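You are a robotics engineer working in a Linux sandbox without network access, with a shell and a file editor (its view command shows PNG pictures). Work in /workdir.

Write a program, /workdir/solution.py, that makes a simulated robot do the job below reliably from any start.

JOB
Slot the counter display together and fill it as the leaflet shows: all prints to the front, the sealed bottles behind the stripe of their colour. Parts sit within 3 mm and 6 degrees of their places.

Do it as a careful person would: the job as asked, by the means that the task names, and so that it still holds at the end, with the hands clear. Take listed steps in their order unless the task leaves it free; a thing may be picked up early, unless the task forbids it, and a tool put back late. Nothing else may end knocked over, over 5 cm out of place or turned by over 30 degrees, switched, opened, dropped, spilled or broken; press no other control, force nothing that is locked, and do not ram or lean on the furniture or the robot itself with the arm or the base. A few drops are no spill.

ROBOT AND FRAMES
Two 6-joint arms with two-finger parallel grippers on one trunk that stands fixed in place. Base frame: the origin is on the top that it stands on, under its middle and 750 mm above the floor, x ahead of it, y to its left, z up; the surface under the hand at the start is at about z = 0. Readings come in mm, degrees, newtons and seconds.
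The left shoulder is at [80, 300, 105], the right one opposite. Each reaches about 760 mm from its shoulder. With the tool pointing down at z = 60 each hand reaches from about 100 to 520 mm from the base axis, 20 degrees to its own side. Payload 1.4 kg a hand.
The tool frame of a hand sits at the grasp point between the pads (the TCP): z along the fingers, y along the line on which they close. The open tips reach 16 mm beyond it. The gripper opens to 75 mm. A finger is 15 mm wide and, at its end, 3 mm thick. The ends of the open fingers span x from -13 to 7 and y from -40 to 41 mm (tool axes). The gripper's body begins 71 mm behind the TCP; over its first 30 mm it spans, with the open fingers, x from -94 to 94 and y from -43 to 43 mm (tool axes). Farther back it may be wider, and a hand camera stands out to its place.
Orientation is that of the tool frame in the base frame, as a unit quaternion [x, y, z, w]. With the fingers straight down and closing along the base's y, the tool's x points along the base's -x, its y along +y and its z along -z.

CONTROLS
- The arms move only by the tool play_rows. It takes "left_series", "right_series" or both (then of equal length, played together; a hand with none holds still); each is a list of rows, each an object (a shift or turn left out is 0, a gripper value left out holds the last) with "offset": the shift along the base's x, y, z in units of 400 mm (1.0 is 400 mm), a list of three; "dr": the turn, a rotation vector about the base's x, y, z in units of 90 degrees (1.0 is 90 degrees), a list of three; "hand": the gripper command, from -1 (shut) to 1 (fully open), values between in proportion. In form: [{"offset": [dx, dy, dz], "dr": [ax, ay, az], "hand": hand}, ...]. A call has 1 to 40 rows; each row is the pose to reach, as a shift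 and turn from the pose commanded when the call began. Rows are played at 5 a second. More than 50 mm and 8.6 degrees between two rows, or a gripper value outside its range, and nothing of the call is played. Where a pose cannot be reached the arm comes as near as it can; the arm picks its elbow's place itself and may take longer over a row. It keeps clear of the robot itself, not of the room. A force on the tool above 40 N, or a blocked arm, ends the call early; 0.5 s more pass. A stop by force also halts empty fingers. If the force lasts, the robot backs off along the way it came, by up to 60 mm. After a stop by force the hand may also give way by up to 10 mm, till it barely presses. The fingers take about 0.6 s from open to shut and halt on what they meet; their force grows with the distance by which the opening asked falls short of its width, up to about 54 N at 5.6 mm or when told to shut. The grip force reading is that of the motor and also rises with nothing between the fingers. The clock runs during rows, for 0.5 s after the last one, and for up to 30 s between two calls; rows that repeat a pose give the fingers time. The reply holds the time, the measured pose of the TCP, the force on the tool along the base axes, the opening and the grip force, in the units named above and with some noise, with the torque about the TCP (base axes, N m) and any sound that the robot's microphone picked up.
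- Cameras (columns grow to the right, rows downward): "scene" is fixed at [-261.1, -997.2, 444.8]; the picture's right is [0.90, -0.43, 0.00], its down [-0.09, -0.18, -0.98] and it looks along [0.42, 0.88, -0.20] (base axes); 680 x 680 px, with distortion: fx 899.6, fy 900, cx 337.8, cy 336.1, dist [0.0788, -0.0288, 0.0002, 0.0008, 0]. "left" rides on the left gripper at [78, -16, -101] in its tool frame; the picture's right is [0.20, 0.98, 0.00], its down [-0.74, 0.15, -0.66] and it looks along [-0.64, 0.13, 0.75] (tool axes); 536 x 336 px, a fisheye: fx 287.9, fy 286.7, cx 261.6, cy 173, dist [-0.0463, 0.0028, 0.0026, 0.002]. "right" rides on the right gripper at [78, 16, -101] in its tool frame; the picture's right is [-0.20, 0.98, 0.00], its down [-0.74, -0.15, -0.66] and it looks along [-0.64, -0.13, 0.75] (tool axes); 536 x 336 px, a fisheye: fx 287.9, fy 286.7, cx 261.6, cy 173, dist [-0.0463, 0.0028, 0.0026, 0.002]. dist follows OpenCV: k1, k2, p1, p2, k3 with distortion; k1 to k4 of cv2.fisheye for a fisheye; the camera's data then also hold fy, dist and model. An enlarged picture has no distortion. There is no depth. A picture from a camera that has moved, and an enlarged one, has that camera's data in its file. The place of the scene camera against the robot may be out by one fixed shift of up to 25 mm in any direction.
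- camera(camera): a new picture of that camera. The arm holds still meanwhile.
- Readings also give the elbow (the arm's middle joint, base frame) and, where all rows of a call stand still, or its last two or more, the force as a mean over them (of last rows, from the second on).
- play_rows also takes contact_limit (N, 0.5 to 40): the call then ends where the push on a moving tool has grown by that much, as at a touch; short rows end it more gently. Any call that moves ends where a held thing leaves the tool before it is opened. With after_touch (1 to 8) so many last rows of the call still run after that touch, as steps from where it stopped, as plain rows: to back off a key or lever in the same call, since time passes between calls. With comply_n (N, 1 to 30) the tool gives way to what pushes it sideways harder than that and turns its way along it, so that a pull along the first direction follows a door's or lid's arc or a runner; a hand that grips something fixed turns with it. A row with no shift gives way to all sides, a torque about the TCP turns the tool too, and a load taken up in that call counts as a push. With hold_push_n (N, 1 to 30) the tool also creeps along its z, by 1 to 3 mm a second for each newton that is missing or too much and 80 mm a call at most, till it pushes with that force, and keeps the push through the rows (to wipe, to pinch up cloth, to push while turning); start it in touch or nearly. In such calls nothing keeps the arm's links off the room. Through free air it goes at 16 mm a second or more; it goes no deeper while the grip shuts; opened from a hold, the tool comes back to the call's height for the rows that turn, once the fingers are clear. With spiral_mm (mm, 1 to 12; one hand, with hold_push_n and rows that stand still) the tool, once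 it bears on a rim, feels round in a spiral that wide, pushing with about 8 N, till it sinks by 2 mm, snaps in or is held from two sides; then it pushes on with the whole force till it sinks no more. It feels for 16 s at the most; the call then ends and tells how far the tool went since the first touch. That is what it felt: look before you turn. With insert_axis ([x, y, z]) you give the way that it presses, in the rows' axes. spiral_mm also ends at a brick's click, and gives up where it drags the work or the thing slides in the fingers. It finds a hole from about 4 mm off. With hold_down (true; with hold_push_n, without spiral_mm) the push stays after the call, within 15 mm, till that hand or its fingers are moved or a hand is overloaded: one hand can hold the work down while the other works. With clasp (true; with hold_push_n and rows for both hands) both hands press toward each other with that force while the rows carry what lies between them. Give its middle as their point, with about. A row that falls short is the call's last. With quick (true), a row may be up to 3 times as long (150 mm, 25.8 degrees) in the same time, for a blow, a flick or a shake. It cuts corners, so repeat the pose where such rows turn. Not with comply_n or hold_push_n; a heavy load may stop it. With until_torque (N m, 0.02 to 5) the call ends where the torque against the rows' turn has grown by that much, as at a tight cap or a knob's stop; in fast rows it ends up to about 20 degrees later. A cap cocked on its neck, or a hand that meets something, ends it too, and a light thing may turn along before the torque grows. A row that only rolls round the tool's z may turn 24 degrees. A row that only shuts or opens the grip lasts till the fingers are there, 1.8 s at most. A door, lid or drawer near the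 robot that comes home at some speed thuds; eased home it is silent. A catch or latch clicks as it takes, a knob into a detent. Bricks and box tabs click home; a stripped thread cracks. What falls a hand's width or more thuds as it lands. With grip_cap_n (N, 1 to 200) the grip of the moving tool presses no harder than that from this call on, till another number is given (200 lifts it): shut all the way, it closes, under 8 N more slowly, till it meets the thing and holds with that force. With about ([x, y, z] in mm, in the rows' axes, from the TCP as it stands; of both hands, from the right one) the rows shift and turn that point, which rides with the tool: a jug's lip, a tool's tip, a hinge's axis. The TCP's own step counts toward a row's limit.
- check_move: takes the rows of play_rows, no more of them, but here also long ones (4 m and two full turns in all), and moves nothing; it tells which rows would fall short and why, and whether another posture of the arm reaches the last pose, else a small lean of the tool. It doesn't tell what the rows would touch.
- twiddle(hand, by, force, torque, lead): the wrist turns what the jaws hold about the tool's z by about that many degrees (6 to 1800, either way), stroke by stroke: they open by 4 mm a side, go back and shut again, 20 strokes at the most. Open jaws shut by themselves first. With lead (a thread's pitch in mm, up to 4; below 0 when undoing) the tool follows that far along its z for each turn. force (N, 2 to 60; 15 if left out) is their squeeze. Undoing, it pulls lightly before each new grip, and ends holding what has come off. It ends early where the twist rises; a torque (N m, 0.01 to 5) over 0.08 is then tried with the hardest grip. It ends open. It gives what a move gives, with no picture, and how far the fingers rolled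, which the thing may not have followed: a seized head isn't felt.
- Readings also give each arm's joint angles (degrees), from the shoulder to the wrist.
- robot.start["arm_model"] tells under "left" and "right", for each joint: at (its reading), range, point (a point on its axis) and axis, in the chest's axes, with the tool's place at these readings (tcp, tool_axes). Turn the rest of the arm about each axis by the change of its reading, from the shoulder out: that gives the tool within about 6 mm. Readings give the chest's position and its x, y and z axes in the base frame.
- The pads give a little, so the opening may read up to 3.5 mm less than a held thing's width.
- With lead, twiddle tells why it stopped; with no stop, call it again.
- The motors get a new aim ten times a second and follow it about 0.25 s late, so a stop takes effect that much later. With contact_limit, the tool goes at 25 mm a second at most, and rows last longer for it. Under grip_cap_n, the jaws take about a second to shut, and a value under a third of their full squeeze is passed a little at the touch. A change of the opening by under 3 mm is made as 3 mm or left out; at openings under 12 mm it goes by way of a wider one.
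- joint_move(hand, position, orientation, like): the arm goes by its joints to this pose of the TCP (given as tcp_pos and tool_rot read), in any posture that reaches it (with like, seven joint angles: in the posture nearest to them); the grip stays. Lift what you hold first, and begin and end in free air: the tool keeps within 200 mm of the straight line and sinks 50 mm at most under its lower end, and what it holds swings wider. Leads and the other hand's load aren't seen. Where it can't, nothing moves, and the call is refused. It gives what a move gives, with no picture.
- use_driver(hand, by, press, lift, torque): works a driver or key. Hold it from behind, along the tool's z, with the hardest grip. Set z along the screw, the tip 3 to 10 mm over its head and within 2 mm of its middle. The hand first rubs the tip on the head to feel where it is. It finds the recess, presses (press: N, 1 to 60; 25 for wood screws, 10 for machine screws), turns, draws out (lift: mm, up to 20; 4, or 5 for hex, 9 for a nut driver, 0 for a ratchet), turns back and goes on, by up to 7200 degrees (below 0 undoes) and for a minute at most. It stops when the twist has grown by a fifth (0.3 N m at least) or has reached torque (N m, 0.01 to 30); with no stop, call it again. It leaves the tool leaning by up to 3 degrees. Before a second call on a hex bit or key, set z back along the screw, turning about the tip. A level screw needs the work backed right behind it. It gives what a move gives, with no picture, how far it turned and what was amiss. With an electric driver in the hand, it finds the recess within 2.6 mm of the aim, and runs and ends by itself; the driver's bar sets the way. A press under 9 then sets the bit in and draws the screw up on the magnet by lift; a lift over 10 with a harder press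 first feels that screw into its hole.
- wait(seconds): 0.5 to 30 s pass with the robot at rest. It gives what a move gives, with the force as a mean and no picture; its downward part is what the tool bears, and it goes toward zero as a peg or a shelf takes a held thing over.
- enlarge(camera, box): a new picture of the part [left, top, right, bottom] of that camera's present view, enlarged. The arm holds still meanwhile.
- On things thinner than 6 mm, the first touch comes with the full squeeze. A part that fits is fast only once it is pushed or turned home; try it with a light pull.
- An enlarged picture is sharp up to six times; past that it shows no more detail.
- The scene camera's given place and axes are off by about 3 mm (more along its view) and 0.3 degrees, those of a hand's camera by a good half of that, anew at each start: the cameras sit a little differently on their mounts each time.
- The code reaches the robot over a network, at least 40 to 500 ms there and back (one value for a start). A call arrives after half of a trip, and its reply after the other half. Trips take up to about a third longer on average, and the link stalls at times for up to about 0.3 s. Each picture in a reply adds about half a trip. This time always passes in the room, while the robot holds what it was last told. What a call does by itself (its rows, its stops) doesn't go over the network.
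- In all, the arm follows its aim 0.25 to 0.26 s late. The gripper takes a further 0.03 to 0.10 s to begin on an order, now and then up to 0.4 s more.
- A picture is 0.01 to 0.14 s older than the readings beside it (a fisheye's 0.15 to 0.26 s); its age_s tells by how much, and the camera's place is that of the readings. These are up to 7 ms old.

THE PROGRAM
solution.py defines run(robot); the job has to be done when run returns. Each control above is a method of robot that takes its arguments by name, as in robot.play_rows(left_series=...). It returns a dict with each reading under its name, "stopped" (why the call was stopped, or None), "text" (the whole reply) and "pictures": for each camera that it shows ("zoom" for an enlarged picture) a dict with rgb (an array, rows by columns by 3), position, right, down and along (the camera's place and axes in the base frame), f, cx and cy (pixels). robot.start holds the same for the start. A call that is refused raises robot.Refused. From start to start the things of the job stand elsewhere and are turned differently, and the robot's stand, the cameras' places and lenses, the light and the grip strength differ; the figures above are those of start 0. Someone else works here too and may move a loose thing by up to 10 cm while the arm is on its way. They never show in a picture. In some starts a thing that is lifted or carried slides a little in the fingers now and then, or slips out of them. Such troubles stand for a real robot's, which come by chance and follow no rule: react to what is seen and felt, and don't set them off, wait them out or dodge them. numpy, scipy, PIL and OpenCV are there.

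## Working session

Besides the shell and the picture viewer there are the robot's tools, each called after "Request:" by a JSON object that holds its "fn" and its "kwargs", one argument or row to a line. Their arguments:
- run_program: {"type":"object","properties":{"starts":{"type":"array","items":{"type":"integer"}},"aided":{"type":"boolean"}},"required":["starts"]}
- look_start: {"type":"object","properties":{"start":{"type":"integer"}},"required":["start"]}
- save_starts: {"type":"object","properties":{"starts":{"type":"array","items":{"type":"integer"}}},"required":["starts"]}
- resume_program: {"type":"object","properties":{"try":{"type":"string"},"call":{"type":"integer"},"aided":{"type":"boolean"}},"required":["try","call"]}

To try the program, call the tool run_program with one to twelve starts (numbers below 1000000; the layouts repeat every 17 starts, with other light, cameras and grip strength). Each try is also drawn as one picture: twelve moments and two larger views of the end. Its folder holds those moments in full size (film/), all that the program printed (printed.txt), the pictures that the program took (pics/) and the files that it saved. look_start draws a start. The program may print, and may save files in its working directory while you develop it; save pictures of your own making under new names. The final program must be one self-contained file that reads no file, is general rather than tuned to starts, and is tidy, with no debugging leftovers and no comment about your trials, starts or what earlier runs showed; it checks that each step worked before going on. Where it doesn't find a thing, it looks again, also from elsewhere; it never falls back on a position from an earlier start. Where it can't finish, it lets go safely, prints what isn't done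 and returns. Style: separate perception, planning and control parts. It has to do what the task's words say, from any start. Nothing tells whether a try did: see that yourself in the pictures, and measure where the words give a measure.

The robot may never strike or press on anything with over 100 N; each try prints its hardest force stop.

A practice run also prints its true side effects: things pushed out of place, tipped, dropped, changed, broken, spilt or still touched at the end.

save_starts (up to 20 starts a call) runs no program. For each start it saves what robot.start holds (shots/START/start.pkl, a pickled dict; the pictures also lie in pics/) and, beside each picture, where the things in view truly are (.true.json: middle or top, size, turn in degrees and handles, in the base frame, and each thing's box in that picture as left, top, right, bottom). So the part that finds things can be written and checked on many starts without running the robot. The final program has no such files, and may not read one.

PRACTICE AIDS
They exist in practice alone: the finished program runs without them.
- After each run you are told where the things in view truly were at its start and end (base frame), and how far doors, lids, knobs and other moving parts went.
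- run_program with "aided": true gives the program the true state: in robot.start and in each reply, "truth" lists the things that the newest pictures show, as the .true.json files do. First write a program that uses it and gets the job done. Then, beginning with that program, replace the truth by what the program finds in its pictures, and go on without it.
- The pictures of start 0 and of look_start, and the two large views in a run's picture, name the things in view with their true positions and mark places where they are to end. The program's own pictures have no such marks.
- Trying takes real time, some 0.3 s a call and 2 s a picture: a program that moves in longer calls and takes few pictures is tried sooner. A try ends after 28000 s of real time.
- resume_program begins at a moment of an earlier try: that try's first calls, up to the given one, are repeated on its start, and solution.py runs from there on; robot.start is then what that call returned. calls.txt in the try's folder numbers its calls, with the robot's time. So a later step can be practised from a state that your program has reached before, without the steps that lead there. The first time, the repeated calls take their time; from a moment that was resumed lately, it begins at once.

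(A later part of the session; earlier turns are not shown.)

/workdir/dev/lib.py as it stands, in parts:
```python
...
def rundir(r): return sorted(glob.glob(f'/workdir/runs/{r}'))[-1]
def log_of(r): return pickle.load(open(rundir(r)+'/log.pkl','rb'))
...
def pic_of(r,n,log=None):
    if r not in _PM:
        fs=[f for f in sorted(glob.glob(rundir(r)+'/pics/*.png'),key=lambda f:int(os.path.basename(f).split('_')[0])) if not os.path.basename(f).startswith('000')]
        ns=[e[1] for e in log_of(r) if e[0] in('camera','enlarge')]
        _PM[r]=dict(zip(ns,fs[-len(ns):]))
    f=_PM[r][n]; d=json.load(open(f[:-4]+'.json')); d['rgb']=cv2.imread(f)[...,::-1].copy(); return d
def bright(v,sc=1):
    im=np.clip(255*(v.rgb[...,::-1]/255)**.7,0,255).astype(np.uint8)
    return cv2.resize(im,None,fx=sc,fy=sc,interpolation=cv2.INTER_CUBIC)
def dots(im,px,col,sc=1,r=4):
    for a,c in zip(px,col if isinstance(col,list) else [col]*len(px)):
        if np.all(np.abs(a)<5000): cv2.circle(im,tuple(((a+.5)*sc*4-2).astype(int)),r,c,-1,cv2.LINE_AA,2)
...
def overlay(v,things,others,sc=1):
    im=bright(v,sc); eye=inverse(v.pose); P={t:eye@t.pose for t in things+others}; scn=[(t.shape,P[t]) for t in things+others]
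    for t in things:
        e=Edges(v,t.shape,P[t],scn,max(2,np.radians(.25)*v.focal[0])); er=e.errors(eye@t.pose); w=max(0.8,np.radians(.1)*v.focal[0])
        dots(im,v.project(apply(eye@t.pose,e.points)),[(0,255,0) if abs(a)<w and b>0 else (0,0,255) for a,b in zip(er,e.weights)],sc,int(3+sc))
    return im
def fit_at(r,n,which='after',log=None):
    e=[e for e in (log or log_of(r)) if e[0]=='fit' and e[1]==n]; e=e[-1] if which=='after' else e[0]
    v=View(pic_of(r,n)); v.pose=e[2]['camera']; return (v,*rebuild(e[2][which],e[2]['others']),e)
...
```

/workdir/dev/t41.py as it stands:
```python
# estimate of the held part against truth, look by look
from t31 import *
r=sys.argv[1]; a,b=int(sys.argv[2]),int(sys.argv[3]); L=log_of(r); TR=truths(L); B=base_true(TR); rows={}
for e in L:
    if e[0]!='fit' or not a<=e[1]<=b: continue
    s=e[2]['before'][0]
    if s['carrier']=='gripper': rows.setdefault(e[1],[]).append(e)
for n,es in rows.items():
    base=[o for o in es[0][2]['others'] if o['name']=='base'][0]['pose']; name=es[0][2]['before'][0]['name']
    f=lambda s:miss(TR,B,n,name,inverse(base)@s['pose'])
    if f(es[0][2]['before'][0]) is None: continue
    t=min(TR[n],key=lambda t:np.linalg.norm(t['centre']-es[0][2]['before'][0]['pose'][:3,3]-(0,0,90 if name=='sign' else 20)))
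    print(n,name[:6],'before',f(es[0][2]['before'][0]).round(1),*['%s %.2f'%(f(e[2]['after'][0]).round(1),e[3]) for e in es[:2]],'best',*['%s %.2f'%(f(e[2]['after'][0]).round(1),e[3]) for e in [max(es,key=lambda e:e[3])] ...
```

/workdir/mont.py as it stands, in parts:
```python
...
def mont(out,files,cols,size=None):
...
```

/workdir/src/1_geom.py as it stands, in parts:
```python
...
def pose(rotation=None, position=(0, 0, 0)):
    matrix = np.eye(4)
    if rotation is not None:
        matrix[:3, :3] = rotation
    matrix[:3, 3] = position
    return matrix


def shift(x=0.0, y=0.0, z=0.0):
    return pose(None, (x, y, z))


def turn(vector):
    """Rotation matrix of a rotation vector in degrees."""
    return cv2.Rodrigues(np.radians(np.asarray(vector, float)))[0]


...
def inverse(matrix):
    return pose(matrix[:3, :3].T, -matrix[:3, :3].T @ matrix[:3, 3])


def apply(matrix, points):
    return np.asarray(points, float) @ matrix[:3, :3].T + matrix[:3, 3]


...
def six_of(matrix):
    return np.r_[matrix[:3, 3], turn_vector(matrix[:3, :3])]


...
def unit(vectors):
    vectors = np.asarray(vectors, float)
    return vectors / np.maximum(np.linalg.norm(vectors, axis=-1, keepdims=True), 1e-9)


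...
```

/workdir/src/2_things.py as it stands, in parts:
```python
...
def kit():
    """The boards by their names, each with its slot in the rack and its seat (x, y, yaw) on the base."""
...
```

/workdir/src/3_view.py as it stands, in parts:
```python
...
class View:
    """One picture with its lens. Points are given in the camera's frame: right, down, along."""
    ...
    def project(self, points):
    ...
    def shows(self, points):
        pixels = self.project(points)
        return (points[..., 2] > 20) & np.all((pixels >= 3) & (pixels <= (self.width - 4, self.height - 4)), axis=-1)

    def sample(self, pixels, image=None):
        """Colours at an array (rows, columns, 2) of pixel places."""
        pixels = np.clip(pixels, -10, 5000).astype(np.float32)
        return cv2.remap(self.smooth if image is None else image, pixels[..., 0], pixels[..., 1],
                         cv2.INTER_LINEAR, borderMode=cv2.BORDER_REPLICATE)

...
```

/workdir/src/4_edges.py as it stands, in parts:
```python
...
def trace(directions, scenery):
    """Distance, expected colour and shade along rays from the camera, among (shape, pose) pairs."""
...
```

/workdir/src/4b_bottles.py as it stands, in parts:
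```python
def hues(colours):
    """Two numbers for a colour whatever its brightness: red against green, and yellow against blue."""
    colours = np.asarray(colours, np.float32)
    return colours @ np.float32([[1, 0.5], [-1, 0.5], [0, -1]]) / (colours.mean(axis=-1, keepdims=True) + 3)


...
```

```bash
cd /workdir && grep -v "^  fit" runs/024_start2/trace.txt | cut -c1-190 | head -90; cd dev; python3 t41.py 024_start2 422 480 | head -30
```

```text
STEP 14 fit the sign call 422 t 676.8
  move 423 l [255. 429. 200.] miss [-0.2  1.9  0.5  0.2  0.1  0.4] dq [-0.2  0.1 -0.2 -0.1  0.2  0.2] sag [ 0.1 -0.  -0.5  0.1  0.1  0.3]
  move 425 r [363. 252. 237.] miss [ 0.2 -0.2 -8.6 -0.9  1.2 -0.4] dq [-0.   0.3  0.7  0.1  0.1  0.6] sag [ 0.1  0.1 -0.1 -0.2  0.2  0.4]
  move 426 r [363. 251. 244.] miss [ 1.1 -0.8 -1.4 -0.2  0.3 -0.3] dq [-0.1  0.2 -0.2  0.3  0.1  0.2] sag [ 0.2 -0.1 -0.5 -0.3  0.1  0. ]
  best_of 427 sign 6 0.51 play 8 [ 2.  -2.1 -6.3 -0.4 -0.4 -1.1]
  move 428 l [432. 362. 150.] miss [ 0.3 -0.6  0.3  0.3 -1.1  0.2] dq [ 0.1  0.1 -0.2  0.1 -0.   0.2] sag [ 0.1 -0.  -0.5  0.1  0.1  0.3]
  best_of 429 sign 1 0.51 play 1.5 [-0.5  1.  -0.4  0.2 -0.3  0.5]
  best_of 429 sign 1 0.70 play 6 [ 0.7  1.4  1.6  0.2 -1.3  1. ]
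    at [-1.  24.3 65.7 -1.  23.4 69.8] rot [-0.5 -1.8 -0.4] hand [  45.7   -0.6  162.2 -104.7    0.1 -146. ] F [ 1.1  0.4 -2. ]
  move 430 r [354. 247. 232.] miss [ 1.4  1.5 -5.1 -0.6  0.6 -0.1] dq [-0.   0.9 -0.9  0.6  0.1  0.2] sag [ 0.2 -0.1 -0.5 -0.3  0.1  0. ]
  move 431 r [354. 245. 233.] miss [ 1.3  0.2 -3.1 -0.4  0.1 -0.2] dq [-0.   0.4 -0.2  0.2  0.1 -0.1] sag [ 0.2 -0.6  0.  -0.7  0.1 -0.1]
  move 432 r [353. 245. 236.] miss [ 0.4 -0.5 -0.5 -0.1 -0.1 -0.1] dq [ 0.  -0.  -0.   0.2  0.2 -0.2] sag [ 0.2 -0.8  0.1 -0.8 -0.  -0. ]
  best_of 433 sign 1 0.70 play 1.5 [ 1.4 -0.4  0.2  0.   0.3  0.1]
  best_of 433 sign 1 0.70 play 6 [ 2.3 -0.8 -1.1  0.1  0.4  0.2]
    at [ 2.2 14.4 61.8  2.2 14.5 61.4] rot [0.2 0.2 0.1] hand [  43.4   -0.2  161.7 -104.4    0.  -146.6] F [5.8 6.5 1.3]
  move 434 r [342. 258. 240.] miss [-4.1 -4.7  4.4  1.  -0.6 -0.1] dq [ 0.1 -1.9  2.5 -0.9  0.  -0.2] sag [ 0.2 -0.8  0.1 -0.8 -0.  -0. ]
  move 435 r [342. 259. 234.] miss [-3.4 -3.5 -1.5  0.4 -0.1 -0.1] dq [ 0.1 -0.9  1.7 -0.4  0.   0. ] sag [ 0.1 -0.3 -0.4 -0.3 -0.   0.1]
  move 436 r [343. 259. 233.] miss [-3.3 -3.5 -1.9  0.4  0.  -0.2] dq [ 0.1 -0.9  1.7 -0.4 -0.   0.2] sag [ 0.1  0.2 -0.8 -0.1 -0.   0.1]
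  best_of 437 sign 1 0.66 play 1.5 [ 0.5  0.8 -0.2  0.  -0.   0.1]
  best_of 437 sign 1 0.67 play 6 [ 0.7  0.7 -0.6  0.  -0.   0.2]
    at [ 4.7  1.6 48.7  4.1  1.7 61.3] rot [-1.  -5.6  0. ] hand [ 42.8  -0.8 162.1 104.3  -0.1 146.5] F [ 0.2 -0.5  0.2]
  move 438 r [344. 259. 230.] miss [-1.3 -3.8 -5.1  0.1  0.3 -0.2] dq [-0.1 -0.4  1.3 -0.1 -0.2  0. ] sag [ 0.1  0.2 -0.8 -0.1 -0.   0.1]
  move 439 r [344. 261. 230.] miss [-0.8 -2.  -4.8  0.4  0.1 -0.1] dq [-0.   0.2  0.3  0.  -0.1  0. ] sag [ 0.1  0.4 -1.3 -0.   0.1  0. ]
  move 440 r [344. 260. 238.] miss [-1.3 -3.1  2.9  0.7 -0.2 -0.2] dq [-0.1  0.2 -1.2  1.  -0.2  0. ] sag [ 0.1  0.3 -1.3 -0.   0.1  0. ]
  best_of 441 sign 1 0.68 play 1.5 [-0.4 -0.4 -0.4  0.   0.   0.1]
  best_of 441 sign 1 0.67 play 6 [-0.2 -0.5 -0.8  0.   0.   0.1]
    at [ 2.7  3.2 53.6  2.2  3.1 65.5] rot [-0.8 -5.3 -0.1] hand [ 43.   -0.4 162.5 104.2  -0.2 146.5] F [-1.  -2.7 -3.6]
  move 442 r [344. 259. 239.] miss [-1.2 -4.   3.2  0.6 -0.5 -0.3] dq [-0.  -0.  -0.9  1.   0.2 -0.1] sag [ 0.1  0.3 -1.3 -0.   0.1  0. ]
  move 443 r [345. 261. 234.] miss [-0.2 -2.1 -1.8  0.6 -0.3 -0.2] dq [-0.   0.   0.2 -0.2  0.  -0.1] sag [ 0.2  0.3 -0.8 -0.5  0.   0.1]
  best_of 444 sign 1 0.71 play 1.5 [-0.  -0.7  0.1 -0.   0.1 -0.1]
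  best_of 444 sign 1 0.71 play 6 [-0.2 -0.7  0.4 -0.   0.1 -0.2]
    at [ 2.1  4.6 49.5  1.6  3.9 61.3] rot [-0.7 -5.3 -0.3] hand [ 42.9   0.4 162.4 104.2  -0.1 146.7] F [1.6 1.9 1.1]
  move 445 r [341. 263. 231.] miss [-1.1 -0.3  1.9  0.3 -0.2 -0.2] dq [ 0.1 -0.2  0.1 -0.   0.3  0.2] sag [ 0.2  0.3 -0.8 -0.5  0.   0.1]
  move 446 r [342. 264. 222.] miss [-0.4  1.2 -6.8 -0.4  0.2  0.2] dq [ 0.1  0.9 -0.5  0.4  0.  -0.1] sag [ 0.1  0.4 -0.9 -0.5 -0.1 -0. ]
  move 447 r [342. 264. 232.] miss [-0.4  0.6  2.8  0.4 -0.2 -0. ] dq [ 0.1  0.4 -1.2  0.4  0.1  0. ] sag [ 0.  -0.  -0.6 -0.7 -0.1  0.1]
  best_of 448 sign 1 0.67 play 1.5 [-0.4  0.8 -0.9  0.1 -0.  -0.1]
  best_of 448 sign 1 0.68 play 6 [ 0.1  0.5 -1.9  0.  -0.1  0. ]
    at [-0.3  1.2 46.  -0.9  1.2 58.5] rot [-0.7 -5.6 -0. ] hand [ 43.4  -0.5 162.9 104.2   0.  146.7] F [ 7.7 11.9  4.2]
  move 449 r [341. 263. 228.] miss [-0.8  0.2 -1.7  0.  -0.1  0. ] dq [ 0.1  0.3 -0.3  0.3  0.  -0.1] sag [ 0.  -0.  -0.6 -0.7 -0.1  0.1]
  move 450 r [342. 264. 228.] miss [ 0.1  0.9 -2.2  0.4 -0.2 -0. ] dq [ 0.1 -0.2  1.1 -1.1  0.  -0. ] sag [-0.  -0.2 -0.4 -0.9 -0.1  0.1]
  move 451 r [341. 263. 222.] miss [-0.2  0.2 -8.2 -0.6  0.3 -0.1] dq [ 0.1 -0.1  1.6 -0.8  0.1 -0.1] sag [-0.1 -0.1 -0.9 -0.4 -0.2  0.1]
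  best_of 452 sign 1 0.64 play 1.5 [ 0.5  0.   0.5 -0.1  0.1  0.1]
  best_of 452 sign 1 0.64 play 6 [ 0.3  0.1  0.9 -0.   0.2  0.1]
    at [ 4.  -1.  35.   3.2 -0.7 49.6] rot [-1.3 -6.5  0.1] hand [ 42.7  -0.8 162.6 104.1  -0.1 146.7] F [-0.7 -0.6 -1. ]
  move 453 r [342. 262. 226.] miss [ 1.2 -1.6 -3.9 -0.2  0.1 -0.1] dq [-0.2 -0.1  0.8 -0.3 -0.  -0. ] sag [-0.1 -0.1 -0.9 -0.4 -0.2  0.1]
  move 454 r [341. 262. 231.] miss [-0.2 -1.2  1.1  0.2 -0.2 -0. ] dq [-0.   0.2 -0.8  0.7 -0.1 -0.1] sag [ 0.1  0.  -1.3 -0.2 -0.1  0.1]
  move 455 r [343. 263. 229.] miss [ 1.9 -0.8 -0.2  0.3 -0.1 -0.3] dq [-0.1  0.3 -0.4  0.1  0.1  0.2] sag [ 0.1 -0.1 -0.8 -0.6 -0.1  0.2]
  best_of 456 sign 1 0.68 play 1.5 [-0.3 -1.   0.1  0.  -0.1 -0. ]
  best_of 456 sign 1 0.68 play 6 [-0.3 -1.   0.   0.  -0.1 -0. ]
    at [ 1.7  1.6 43.6  1.   1.1 56.7] rot [-0.9 -5.8 -0.3] hand [ 43.3   0.3 162.4 104.1  -0.1 146.6] F [-2.4 -4.4 -4.2]
  move 457 r [343. 262. 227.] miss [ 0.4 -0.8 -2.   0.1 -0.1 -0.3] dq [-0.  -0.3  0.9 -0.5  0.2  0.1] sag [ 0.1 -0.1 -0.8 -0.6 -0.1  0.2]
  move 458 r [342. 262. 228.] miss [ 0.1 -1.6 -1.8 -0.1  0.2 -0.3] dq [-0.1 -0.1  0.4  0.1  0.   0.1] sag [ 0.1  0.  -1.3 -0.3 -0.2  0.1]
  move 459 r [342. 263. 231.] miss [-0.3 -0.1  1.4  0.2 -0.1 -0.2] dq [ 0.   0.3 -0.9  0.5  0.1  0.1] sag [ 0.1  0.1 -1.3 -0.4 -0.3  0. ]
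  best_of 460 sign 1 0.67 play 1.5 [ 0.1  0.5  0.1  0.  -0.1  0.2]
  best_of 460 sign 1 0.67 play 6 [-0.   0.6  0.4  0.  -0.1  0.1]
    at [ 1.5  0.7 45.3  0.8  0.8 58.4] rot [-0.9 -5.8 -0. ] hand [ 43.3  -0.5 162.4 104.1  -0.2 146.5] F [-0.7 -2.2 -1.1]
  move 461 r [342. 264. 214.] miss [ 0.3  0.6 -1.6 -0.1  0.2  0. ] dq [-0.   0.4 -0.4  0.2 -0.   0.1] sag [ 0.1  0.1 -1.3 -0.4 -0.3  0. ]
  best_of 462 sign 1 0.68 play 1.5 [ 0.2  0.3 -0.3  0.1 -0.1 -0.1]
  best_of 462 sign 1 0.69 play 6 [ 0.5  0.1 -1.   0.1 -0.1 -0.1]
    at [ 1.8  0.  27.9  1.1  0.  41.7] rot [-1.2 -6.1 -0.1] hand [ 43.4  -0.5 162.7 104.3  -0.  146.4] F [5.8 7.8 1.6]
  GATE sign 47 calls 18
  move 463 r [341. 265. 218.] miss [-0.3 -0.7  1.1 -0.1  0.1  0. ] dq [-0.   0.1 -0.6  0.7 -0.  -0. ] sag [ 0.1  0.1 -1.3 -0.4 -0.3  0. ]
  move 464 r [342. 265. 221.] miss [ 0.5 -0.5  4.   0.2 -0.  -0.1] dq [-0.1  0.2 -1.2  0.7 -0.   0.1] sag [ 0.1  0.1 -0.9 -0.8 -0.2  0.1]
  move 465 r [342. 264. 222.] miss [-0.2 -0.8  5.   0.5 -0.1 -0.1] dq [-0.1 -0.4 -0.1 -0.1 -0.   0.3] sag [ 0.2 -0.1 -0.5 -1.2 -0.2  0. ]
  best_of 466 sign 1 0.67 play 1.5 [ 0.1  0.1  0.1 -0.   0.1  0. ]
  best_of 466 sign 1 0.67 play 6 [0.  0.1 0.2 0.  0.1 0. ]
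    at [-0.6  0.3 36.9 -1.2  0.3 49.2] rot [-1.  -5.5 -0. ] hand [ 43.1  -0.5 162.6 104.2   0.  146.5] F [4.  5.7 4. ]
  move 467 r [341. 265. 221.] miss [-0.3 -0.5  4.   0.4 -0.   0. ] dq [-0.  -0.3 -0.1 -0.  -0.1  0.1] sag [ 0.2 -0.1 -0.5 -1.2 -0.2  0. ]
  move 468 r [342. 265. 221.] miss [-0.1 -0.4  3.8  0.3 -0.  -0.1] dq [-0.  -0.2 -0.3  0.1 -0.1  0.2] sag [ 0.2  0.1 -0.4 -1.2 -0.1 -0. ]
  move 469 r [342. 265. 221.] miss [-0.1 -0.4  3.8  0.3 -0.  -0.1] dq [-0.  -0.2 -0.3  0.1 -0.1  0.2] sag [ 0.2  0.2 -0.2 -1.3 -0.1 -0.1]
  best_of 470 sign 1 0.63 play 1.5 [ 0.6 -0.2  0.7 -0.1  0.1  0.1]
  best_of 470 sign 1 0.63 play 6 [ 0.3  0.   1.4 -0.   0.1  0.1]
    at [-0.1 -0.1 36.1 -0.7  0.2 48.8] rot [-1.  -5.6  0.1] hand [ 42.3  -0.8 161.9 104.1  -0.2 146.5] F [-0.6 -2.5  2.4]
  move 471 r [341. 265. 221.] miss [-0.2 -0.8  4.4  0.4  0.   0. ] dq [-0.1 -0.3 -0.3  0.1 -0.3  0.2] sag [ 0.2  0.2 -0.2 -1.3 -0.1 -0.1]
  move 472 r [341. 265. 220.] miss [-0.  -1.1  3.7  0.4 -0.1  0. ] dq [-0.1 -0.5  0.3 -0.2 -0.3  0.1] sag [ 0.3  0.3 -0.  -1.3  0.1 -0.2]
  move 473 r [341. 265. 220.] miss [-0.  -1.   4.2  0.4  0.   0.1] dq [-0.1 -0.3 -0.1  0.1 -0.3  0.1] sag [ 0.4  0.6 -0.2 -1.2  0.2 -0.3]
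  best_of 474 sign 1 0.64 play 1.5 [-0.   0.2  0.5 -0.1  0.  -0. ]
  best_of 474 sign 1 0.65 play 6 [-0.4  0.4  1.3 -0.   0.  -0.1]
    at [-0.3 -0.  36.4 -0.9  0.4 48.9] rot [-1.1 -5.6  0.2] hand [ 42.5  -1.1 161.4 104.1  -0.3 146.5] F [-4.9 -9.8 -1.8]
  move 475 r [341. 265. 220.] miss [-0.2 -1.2  4.4  0.5 -0.2  0. ] dq [-0.1 -0.7  0.7 -0.5 -0.2  0.1] sag [ 0.4  0.6 -0.2 -1.2  0.2 -0.3]
  move 476 r [341. 265. 220.] miss [-0.2 -1.2  4.3  0.5 -0.2  0. ] dq [-0.1 -0.7  0.6 -0.5 -0.2  0.1] sag [ 0.4  1.1 -0.6 -0.8  0.4 -0.3]
  move 477 r [341. 266. 220.] miss [ 0.  -0.4  4.3  0.2 -0.1  0. ] dq [-0.   0.1 -1.   0.7 -0.   0.1] sag [ 0.5  1.3 -1.  -0.6  0.5 -0.4]
  best_of 478 sign 1 0.66 play 1.5 [ 0.2 -0.3  0.3 -0.   0.1 -0. ]
  best_of 478 sign 1 0.64 play 6 [ 0.  -0.2  0.8 -0.   0.1 -0. ]
    at [-0.1 -0.1 36.1 -0.7  0.1 48.9] rot [-1.  -5.7  0. ] hand [ 42.3  -1.  161.1 104.   -0.4 146.6] F [ -6.  -11.1  -1. ]
  move 479 r [341. 266. 220.] miss [-0.1 -0.5  4.5  0.3 -0.  -0. ] dq [-0.   0.  -0.9  0.5 -0.1  0.2] sag [ 0.5  1.3 -1.  -0.6  0.5 -0.4]
  move 480 r [341. 266. 220.] miss [-0.2 -0.6  5.   0.4 -0.1  0. ] dq [-0.   0.  -1.   0.6 -0.1  0.1] sag [ 0.5  1.3 -0.5 -0.9  0.5 -0.5]
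  move 481 r [341. 266. 220.] miss [-0.2 -0.6  4.9  0.3 -0.1  0.1] dq [-0.1  0.  -1.   0.6 -0.2  0.1] sag [ 0.5  1.3 -0.  -1.2  0.6 -0.5]
  best_of 482 sign 1 0.66 play 1.5 [ 0.2  0.2  0.   0.  -0.1 -0. ]
  best_of 482 sign 1 0.66 play 6 [ 0.3  0.1 -0.1  0.  -0.2 -0. ]
427 sign before [0.5 2.  5. ] [-1.   0.7 -1.4] 0.51 [-0.1 -1.4 -1.4] 0.46 best [-1.   0.6 -1.4] 0.51 -90.0 1
429 sign before [-1.   0.6 -2.4] [-0.3  1.6 -2.7] 0.51 [ 0.2  1.9 -0.8] 0.70 best -90.0 1
433 sign before [ 1.1  2.4 -0.1] [0.7 0.5 0.1] 0.70 [ 0.2 -0.6 -1.1] 0.70 best -90.0 1
437 sign before [-1.   0.  -0.8] [-0.2 -0.4 -1. ] 0.66 [-0.3 -0.7 -1.4] 0.67 best -90.0 5
441 sign before [ 0.3 -0.2  0.1] [-0.1  0.1 -0.3] 0.68 [-0.2 -0.2 -0.7] 0.67 best -90.0 5
444 sign before [ 0.6 -0.3 -0.6] [-0.  -0.4 -0.5] 0.71 [-0.  -0.3 -0.3] 0.71 best -90.0 5
448 sign before [-0.8  0.3  1.3] [-0.1  0.6  0.3] 0.67 [-0.4  0.1 -0.7] 0.68 best -90.0 5
452 sign before [-0.3  0.4 -1.4] [-0.2 -0.2 -0.8] 0.64 [-0.1  0.  -0.4] 0.64 best -90.0 6
456 sign before [ 1.4 -0.4 -0.8] [ 0.3 -0.  -0.8] 0.68 [ 0.4 -0.  -0.8] 0.68 best -90.0 6
460 sign before [-0.9  0.2 -1.3] [-0.3  0.2 -1.1] 0.67 [-0.2  0.4 -0.9] 0.67 best -90.0 5
462 sign before [0.2 0.5 0.1] [ 0.4  0.4 -0.2] 0.68 [ 0.2  0.1 -0.8] 0.69 best -90.0 6
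466 sign before [ 0.2 -0.2 -1. ] [ 0.4 -0.3 -0.9] 0.67 [ 0.4 -0.3 -0.7] 0.67 best -90.0 5
470 sign before [ 0.2  0.1 -2.3] [ 0.2 -0.5 -1.5] 0.63 [ 0.3 -0.2 -0.9] 0.63 best -90.0 5
474 sign before [ 0.1 -0.5 -1.8] [ 0.4 -0.4 -1.3] 0.64 [ 0.6 -0.1 -0.6] 0.65 best -90.0 5
478 sign before [ 0.3 -0.1 -1.9] [ 0.1 -0.4 -1.5] 0.66 [ 0.2 -0.2 -1.1] 0.64 best -90.0 5
```

View /workdir/runs/024_start2/film.png

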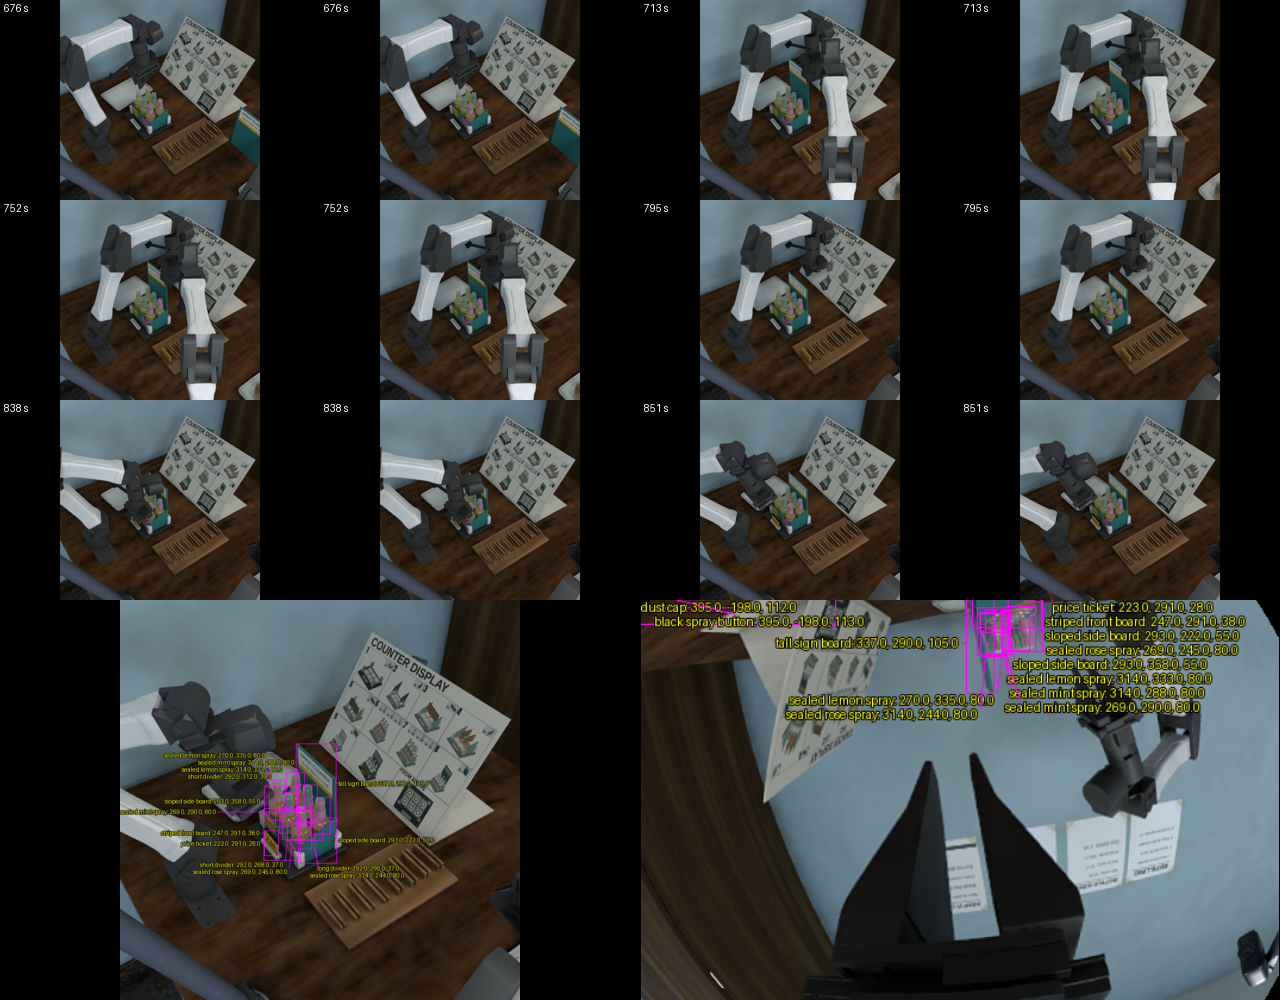

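```bash
cd /workdir && grep -v "^  fit\|best_of.*play [56]" runs/024_start2/trace.txt | cut -c1-150 | sed -n '80,175p'
```

```text
  GATE sign 37 calls 22
  move 485 r [338. 250. 174.] miss [ 1.7  3.5  5.2  1.  -0.8 -0.1] dq [ 0.1  0.3 -0.7 -0.8  0.1  0. ] sag [ 0.5  1.3 -0.  -1.2  0.6 -0.5]
  best_of 486 sign 1 0.35 play 1.5 [ 0.9 -0.4  0.   0.2 -0.4 -0.5]
    at [-1.5  1.2  2.5 -1.5  0.4  1.4] rot [ 1.   0.5 -0.4] hand [ 41.7   0.4 159.4 105.3   0.  145.5] F [4.3 4.2 5. ]
  move 487 r [337. 252. 173.] miss [-2.9  1.9  8.3  0.9 -0.6  0.3] dq [ 0.3 -0.6 -0.  -0.5  0.1  0.1] sag [ 0.5  1.3 -0.  -1.2  0.6 -0.5]
  best_of 488 sign 1 0.75 play 1.5 [ 2.2  2.2  0.4  0.  -0.2 -0.5]
    at [-2.2  0.9  2.2 -2.2  0.6  0.7] rot [ 0.7  0.7 -0.2] hand [ 39.9  -1.2 158.7 105.8   0.5 145.5] F [-5.4 -8.4  4.2]
  move 489 r [337. 253. 173.] miss [-1.3  0.9 11.8  1.4 -0.6  0.4] dq [ 0.1 -0.8 -0.1 -0.6 -0.3  0.2] sag [ 0.5  1.3 -0.  -1.2  0.6 -0.5]
  best_of 490 sign 1 0.60 play 1.5 [ 1.3  1.3  0.3  0.  -0.2 -0.3]
    at [-1.3  1.   2.  -1.3  1.   1. ] rot [ 0.6  0.4 -0. ] hand [  39.    -1.9  158.3 -106.9   -0.9 -144.5] F [-1.7 -3.7  7.1]
  move 491 r [337. 253. 173.] miss [-0.2  0.5  2.8  0.4 -0.3  0. ] dq [ 0.1 -0.2 -0.1 -0.1  0.1 -0. ] sag [ 0.5  1.3 -0.  -1.2  0.6 -0.5]
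  move 493 r [339. 200. 177.] miss [  0.6   6.2 -11.6  -0.5  -0.2   0. ] dq [ 0.6  1.6 -0.  -1.1  0.8 -0.3] sag [ 0.5  1.3 -0.  -1.2  0.6 -0.5]
  best_of 494 sign 2 0.80 play 1.5 [-1.4  0.8  1.2  1.4 -0.  -0.2]
  SITS sign True
  move 495 r [ 373. -128.  198.] miss [ 4.3  1.6 -9.5 -1.  -0.4  0.8] dq [ 0.5  1.5 -0.2 -0.3  1.  -1.4] sag [ 0.5  1.3 -0.  -1.2  0.6 -0.5]
  move 496 l [193. 233. 174.] miss [-0.6 -0.2 -0.9 -4.8 -7.6  0.9] dq [ 0.  -0.6  0.5 -0.4 -0.1  0.2] sag [ 0.1 -0.  -0.5  0.1  0.1  0.3]
STEP 15 fit the price ticket call 496 t 799.4
  move 497 l [235.  86. 172.] miss [-0.  -1.3  1.5 -1.  -0.9  0.1] dq [ 0.2 -0.2 -0.2 -0.1  0.1  0.3] sag [ 0.1 -0.  -0.5  0.1  0.1  0.3]
  move 498 l [234.  86. 105.] miss [-1.2 -0.8  2.1 -0.2 -0.4  0.1] dq [ 0.4 -0.4 -0.1  0.1  0.2  0.5] sag [ 0.1 -0.  -0.5  0.1  0.1  0.3]
  move 500 l [233.  85.  60.] miss [-0.9 -0.8  2.5 -0.4 -0.5  0.2] dq [ 0.3 -0.6  0.1 -0.   0.2  0.5] sag [ 0.1 -0.  -0.5  0.1  0.1  0.3]
  move 501 l [234.  87.  58.] miss [ 0.3  0.8  0.5  0.1 -0.2  0.3] dq [-0.  -0.2  0.1  0.   0.2  0.3] sag [-0.1  0.4 -0.6  0.1 -0.  -0. ]
  move 503 l [235.  86.  47.] miss [ 1.   0.8  0.1  0.2 -0.2  0.5] dq [-0.2  0.1 -0.1  0.   0.2  0.3] sag [-0.1  0.4 -0.6  0.1 -0.  -0. ]
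  move 504 l [234.  86.  47.] miss [0.5 0.1 0.1 0.  0.  0.1] dq [-0.1  0.1 -0.1  0.1  0.  -0. ] sag [-0.   0.3 -0.5  0.1 -0.2 -0.2]
  grip 505 l 1.1 [ 0.3  0.6 -0.1]
  move 506 l [235.  85.  75.] miss [ 1.6 -0.7 -0.3 -0.   0.1 -0. ] dq [-0.2  0.3 -0.3 -0.  -0.1 -0.3] sag [-0.   0.3 -0.5  0.1 -0.2 -0.2]
  move 507 l [235. 115. 144.] miss [-0.1 -0.  -0.5 -0.2  0.  -0.1] dq [ 0.  -0.1  0.2 -0.2 -0.  -0. ] sag [-0.   0.3 -0.5  0.1 -0.2 -0.2]
  move 508 l [217. 292.  77.] miss [ 1.5 -0.5  0.7 -0.1  0.1  0.1] dq [-0.   0.4 -0.4 -0.  -0.   0. ] sag [-0.   0.3 -0.5  0.1 -0.2 -0.2]
  best_of 509 pt 1 0.76 play 1 [ 0.2 -0.2 -0.  -0.1  0.   0. ]
    at [-2.8 -1.6 27.7 -2.8 -1.7 27.7] rot [ 5.3  0.  -0.2] hand [ 0.2  0.1 37.1  0.1  1.  -0. ] F [ 1.5 -2.   2.3]
  move 510 l [216. 289.  70.] miss [ 0.1 -0.8  0.8 -0.1  0.2 -0.3] dq [ 0.1  0.2 -0.3  0.3 -0.2 -0.2] sag [-0.   0.3 -0.5  0.1 -0.2 -0.2]
  best_of 511 pt 1 0.81 play 1 [ 0.1 -0.   0.1 -0.2  0.1 -0. ]
    plane [0.08, 0.18, 0.02] [0.08, 0.18, 0.02]
    at [-0.1 -3.1 20.8 -0.1 -3.2 20.3] rot [ 3.4  0.5 -0.1] hand [ 0.1 -0.1 37.   0.2  1.   0. ] F [1.4 2.1 3.4]
  move 512 l [220. 290.  62.] miss [ 1.1  0.7  1.2 -0.1  0.  -0.1] dq [-0.4  0.  -0.3  0.2 -0.1 -0.5] sag [-0.   0.3 -0.5  0.1 -0.2 -0.2]
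  move 513 l [218. 290.  60.] miss [-1.1  0.5 -0.9  0.   0.3  0.1] dq [-0.   0.1  0.2  0.1 -0.  -0. ] sag [ 0.2  0.3 -0.3  0.  -0.1  0.1]
  move 514 l [219. 289.  61.] miss [-0.4  0.1 -0.2  0.1  0.2  0.1] dq [-0.1  0.1 -0.   0.1 -0.1 -0. ] sag [ 0.2  0.3 -0.4 -0.1 -0.1  0.1]
  best_of 515 pt 1 0.81 play 1 [-0.  -0.1  0.  -0.2  0.  -0. ]
    plane [0.12, 0.42, 0.06] [0.1, 0.3, 0.04]
    at [-0.4  0.2 11.5 -0.4  0.3 11.3] rot [3.8 0.2 0.1] hand [ 0.  -0.1 37.   0.4  0.9  0.1] F [-2.2  0.4 -2.7]
  move 516 l [219. 289.  49.] miss [-0.1 -0.4  1.4  0.1  0.2  0.1] dq [ 0.2  0.2 -0.4  0.5  0.   0.3] sag [ 0.2  0.3 -0.4 -0.1 -0.1  0.1]
  best_of 517 pt 1 0.73 play 1 [-0.  0.  0.  0.  0. -0.]
    plane [0.1, 0.29, 0.05] [0.1, 0.29, 0.05]
    at [-0.1  0.5 -0.5 -0.1  0.6 -0.5] rot [4.7 0.  0.1] hand [ 0.  -0.1 37.   0.3  0.9  0.1] F [0.8 2.1 3.6]
  GATE pt 8 calls 6
  move 518 l [219. 289.  49.] miss [-0.2 -0.5  4.1 -0.  -0.2  0. ] dq [ 0.3 -0.4 -0.7  1.   0.1  0.4] sag [ 0.2  0.3 -0.4 -0.1 -0.1  0.1]
  best_of 519 pt 1 0.73 play 1 [-0.  0.  0. -0.  0. -0.]
    plane [0.1, 0.29, 0.06] [0.1, 0.29, 0.06]
    at [-0.3  0.6 -0.6 -0.3  0.7 -0.6] rot [5.1 0.  0.1] hand [ 0.  -0.1 37.   0.3  0.9  0.1] F [ 0.  -0.6  6.2]
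  move 520 l [220. 289.  49.] miss [ 0.7 -0.2  0.4 -0.   0.5  0. ] dq [-0.2  0.6 -0.4  0.2 -0.2 -0.1] sag [ 0.2  0.3 -0.4 -0.1 -0.1  0.1]
  move 522 l [222. 289.  79.] miss [ 1.7 -0.6  0.2 -0.1 -0.2  0. ] dq [-0.1  0.3 -0.2 -0.2 -0.  -0.1] sag [ 0.2  0.3 -0.4 -0.1 -0.1  0.1]
  best_of 523 pt 2 0.13 play 1.5 [-0.   0.  -0.   4.5 -0.  -0. ]
  SITS pt True
STEP 16 stand the price ticket upright call 523 t 836.6
  LEAN 6.0
  move 525 l [222. 288.  54.] miss [ 0.2 -1.3 -0.7 -0.3 -0.1 -0.1] dq [ 0.1 -0.   0.1 -0.3 -0.3 -0. ] sag [ 0.2  0.3 -0.4 -0.1 -0.1  0.1]
  move 526 l [222. 289.  54.] miss [ 0.1 -0.3 -0.2 -0.1  0.2 -0.1] dq [-0.2  0.  -0.  -0.  -0.2 -0.3] sag [ 0.2  0.3 -0.5  0.1  0.1  0.1]
  move 529 l [223. 289.  80.] miss [ 0.9 -0.6  0.2 -0.1 -0.  -0.1] dq [ 0.   0.2 -0.2 -0.1 -0.1 -0.1] sag [ 0.2  0.3 -0.5  0.1  0.1  0.1]
  LEAN -6.5
  move 531 l [184. 289. 181.] miss [  0.9  -0.8   0.9  -4.5 -10.    0.9] dq [-0.1  0.2 -0.2 -0.  -0.2 -0.3] sag [ 0.2  0.3 -0.5  0.1  0.1  0.1]
END call 531 t 850.5 cpu 36.377204609
```

```bash
cd /workdir && grep -o "^[0-9]* \|pt [^;]*" runs/024_start2/truth.txt | paste -sd' ' | grep -o "[0-9]* *pt [^p]* t[0-9.-]*" | tail -14; cd dev; python3 - <<'E'
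from lib import *
L=log_of('024_start2'); e=[e for e in L if e[0]=='enlarge'][-2:]
for x in e:
    t=x[3]['truth']; t=t.get('things',t) if isinstance(t,dict) else t
    print(x[1],[a for a in t if 'ticket' in a['name']])
ims=[bright(View(pic_of('024_start2',x[1]))) for x in e]; mont('/workdir/v/a.png',ims,2,ims[0].shape[1])
E
```

```text
518  pt 221,290,28 y-90.0 t6
519  pt 221,291,28 y-90.0 t6
520  pt 221,291,28 y-90.0 t5
521  pt 220,291,28 y-90.0 t10
522  pt 220,291,28 y-90.0 t10
523  pt 220,291,28 y-90.0 t10
524  pt 220,291,28 y-90.0 t10
525  pt 220,291,28 y-90.0 t10
526  pt 220,291,28 y-90.0 t10
527  pt 223,291,28 y-90.0 t5
528  pt 223,291,28 y-90.0 t5
529  pt 223,291,28 y-90.0 t5
530  pt 223,291,28 y-90.0 t5
531  pt 223,291,28 y-90.0 t5
524 [{'name': 'price ticket', 'centre': [220.0, 291.0, 28.0], 'size': [50.0, 2.0, 32.0], 'yaw': -90.0, 'tilt': 10, 'foot_top_z': [12.0, 44.0]}]
530 [{'name': 'price ticket', 'centre': [223.0, 291.0, 28.0], 'size': [50.0, 2.0, 32.0], 'yaw': -90.0, 'tilt': 5, 'foot_top_z': [12.0, 44.0]}]
```

View /workdir/v/a.png

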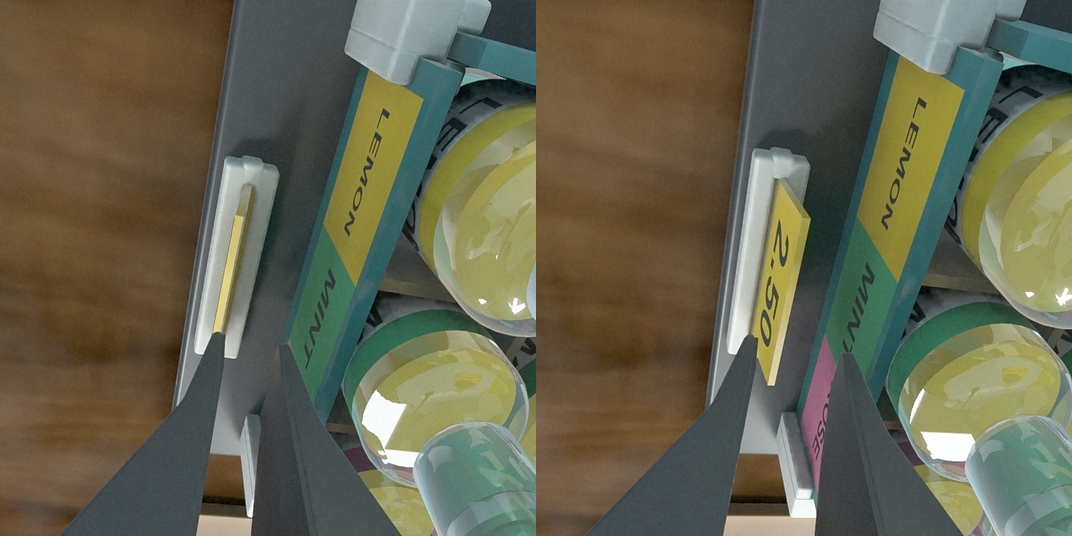

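```bash
cd /workdir/dev; cat > t45.py <<'E'
from lib import *
r=sys.argv[1]; L=log_of(r); ims=[]
for a in sys.argv[2:]:
    n,*leans=a.split(','); v,T,O,e=fit_at(r,int(n),log=L); base=T[0]; tk=kit()['price ticket']; eye=inverse(v.pose)
    sc=3; im=overlay(v,T,O,sc); seat=eye@base.pose@tk.seat
    for lean,c in zip(map(float,leans),[(255,0,0),(255,0,255)]):
        P=seat@shift(y=.06*lean)@pose(turn(X*lean)); top=[(x,y,32) for x in np.arange(-25,26,2.) for y in (-1,1)]
        dots(im,v.project(apply(P,top)),c,sc,5)
    c=((v.project(apply(seat,(0,0,16)))+.5)*sc).astype(int); im=im[max(c[1]-450,0):c[1]+350,max(c[0]-250,0):c[0]+250]; ims.append(cv2.resize(im,(500,800))); print(n,six_of(base.pose),e[3])
mont('/workdir/v/a.png',ims,len(ims),500)
E
OMP_NUM_THREADS=1 python3 t45.py 024_start2 524,6,10 530,-6.5,-5
```

```text
524 [293.36 289.26   0.23   0.05   0.39  -0.22] 0.8136563679547435
530 [293.25 290.1    0.55   0.21   0.38  -0.06] 0.8287034078136202
```

View /workdir/v/a.png

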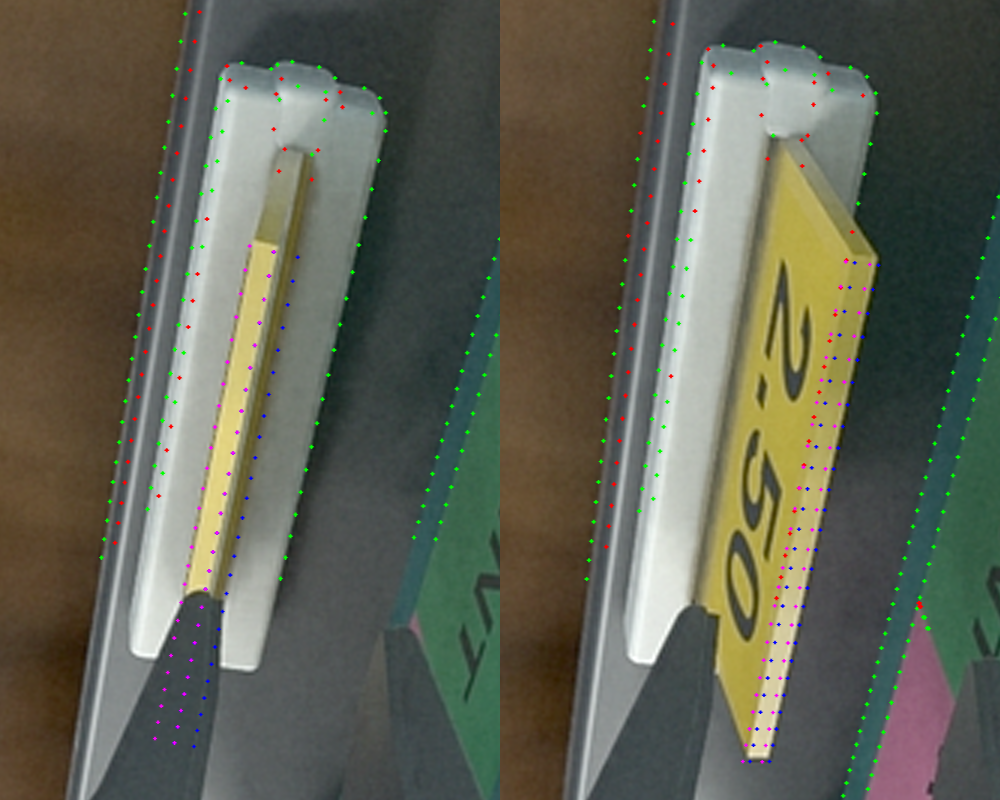

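```bash
cd /workdir/dev; cat > t46.py <<'E'
from lib import *
r=sys.argv[1]; L=log_of(r); ck=pickle.load(open(sorted(glob.glob(rundir(r)+'/ck*.pkl'))[-1],'rb')); white=ck['white']; print(white)
for n in sys.argv[2:]:
    v,T,O,e=fit_at(r,int(n),log=L); base=T[0]; tk=kit()['price ticket']; eye=inverse(v.pose); seat=eye@base.pose@tk.seat
    P=apply(seat,np.array([(-15,y,32) for y in np.arange(-8,8,.5)])); c=v.sample(v.project(P)[None])[0]
    print(n); print(c.T.astype(int)); print(hues(c*150/white)[:,1].round(2))
    hand=[o for o in O if o.name=='gripper']
    points = apply(seat, np.mgrid[-26:26:4.0, -8:8:0.5, 32:33].reshape(3, -1).T)
    hiding = trace(unit(points), [(t.shape, eye @ t.pose) for t in hand + [base]])
    ok=(np.isfinite(hiding[0]) & (hiding[0] > np.linalg.norm(points, axis=1))).reshape(13,-1); yel=(hues(v.sample(v.project(points)[None])[0]*150/white)[:,1]>.35).reshape(13,-1)
    for a,b in zip(ok,yel): print(''.join(('Y' if y else '.') if o else ('y' if y else ' ') for o,y in zip(a,b)))
E
OMP_NUM_THREADS=1 python3 t46.py 024_start2 524 530
```

```text
[158.15 165.89 160.18]
524
[[143 142 139 136 135 192 197 193 180 106  67  64  67  74  80  82  83  82  83  82  72  43  12  11  14  20  25  28  29  31  30  28]
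 [149 147 143 140 131 178 180 177 168 104  64  59  65  76  84  88  90  89  91  91  81  53  21  20  23  29  32  35  35  38  37  36]
 [138 138 134 126  91  99  90  90  99  69  30  28  48  64  74  79  82  81  81  81  72  46  17  17  21  27  30  33  34  36  35  34]]
[ 0.04  0.03  0.04  0.07  0.33  0.53  0.61  0.6   0.48  0.36  0.62  0.61  0.27  0.14  0.09  0.06  0.04  0.05  0.05  0.05  0.04  0.02 -0.06 -0.08 -0.11 -0.09 -0.06 -0.06 -0.06 -0.06 -0.06 -0.06]
.....YYYY.YY....................
.....YYYY.YY....................
.....YYYYYYY....................
.....YYYYYYY....................
.....YYYYYYY....................
.....YYYYYYY....................
.....YYYYYYY....................
     yyyyyyy       .............
     yyyy yy        ............
                      ..........
                        ........
                          ......
                           .....
530
[[160 157 143 111  73  91 127 150 150 135 155 156 146  53  38  37  86 150 151 148 134 127 124 119  57  15  13  13  13  14  15  15]
 [166 163 147 112  72  88 118 136 135 121 140 142 134  52  41  40  81 136 135 133 122 117 116 112  58  22  23  23  21  23  24  24]
 [157 153 136  95  53  55  58  49  46  38  47  44  56  28  38  34  37  46  40  46  41  40  40  48  24  15  19  21  19  20  22  22]]
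[ 0.03  0.03  0.05  0.14  0.27  0.42  0.61  0.8   0.84  0.88  0.85  0.89  0.72  0.51  0.03  0.1   0.64  0.84  0.91  0.83  0.84  0.83  0.82  0.7   0.66  0.18 -0.08 -0.13 -0.12 -0.1  -0.12 -0.13]
.....YYYYYYYYYYYYYYYYYYYY.......
.....YYYYY.YYYYYYYYYYYYYY.......
.....YYYYYYYYYYYYYYYYYYYY.......
.....YYYYYYYYY..YYYYYYYYY.......
.....YYYYYYYYYYYYYYYYYYYY.......
.....YYYYYYYY.YYYYYYYYYYY.......
.....YYYYYY..YYYYYYYYYYYY.......
     yyyyyyy yyyYYYYYYYYY.......
     yyyyyyyyyyyyYYYYYY.........
         yyyyyy yyYYY...........
          yyyyyyyyyYY...........
              yyyyyyY...........
                  yyy ..........
```

```bash
cd /workdir/dev; cat >> t46.py <<'E'
    points = apply(seat, np.mgrid[-26:26:1.0, -8:8:0.2, 32:33].reshape(3, -1).T)
    points = points[v.shows(points)]
    hiding = trace(unit(points), [(t.shape, eye @ t.pose) for t in hand + [base]])
    points = points[np.isfinite(hiding[0]) & (hiding[0] > np.linalg.norm(points, axis=1))]
    yellow = hues(v.sample(v.project(points)[None])[0] * 150 / white)[:, 1] > 0.35
    print(len(points),yellow.sum(),apply(inverse(seat),(0,0,0)))
    for lean in range(-12,13):
        m=np.isfinite(trace(unit(points), [(tk.shape, seat @ shift(y=0.06 * lean) @ pose(turn(X * lean)))])[0]); print(lean,(m&~yellow).sum(),(~m&yellow).sum(),end=' | ')
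E
OMP_NUM_THREADS=1 python3 t46.py 024_start2 524 530 | grep "|\|^[0-9]* [0-9]* \["
```

```text
2631 465 [-71.11 -23.55 165.4 ]
-12 1572 1 | -11 1469 1 | -10 1317 1 | -9 1217 25 | -8 1122 25 | -7 987 25 | -6 902 25 | -5 821 50 | -4 708 50 | -3 636 50 | -2 535 50 | -1 472 50 | 0 390 75 | 1 333 75 | 2 282 75 | 3 208 75 | 4 158 100 | 5 84 100 | 6 12 102 | 7 12 153 | 8 12 227 | 9 12 202 | 10 36 152 | 11 86 152 | 12 161 127 | 530
2920 1468 [-73.42 -30.48 162.42]
-12 1000 0 | -11 905 0 | -10 758 0 | -9 659 0 | -8 533 1 | -7 388 8 | -6 339 61 | -5 298 123 | -4 221 223 | -3 192 293 | -2 180 418 | -1 180 504 | 0 180 617 | 1 155 690 | 2 155 755 | 3 153 838 | 4 148 886 | 5 115 955 | 6 111 1028 | 7 107 1076 | 8 104 1147 | 9 78 1197 | 10 78 1271 | 11 103 1321 | 12 178 1346 | 
```

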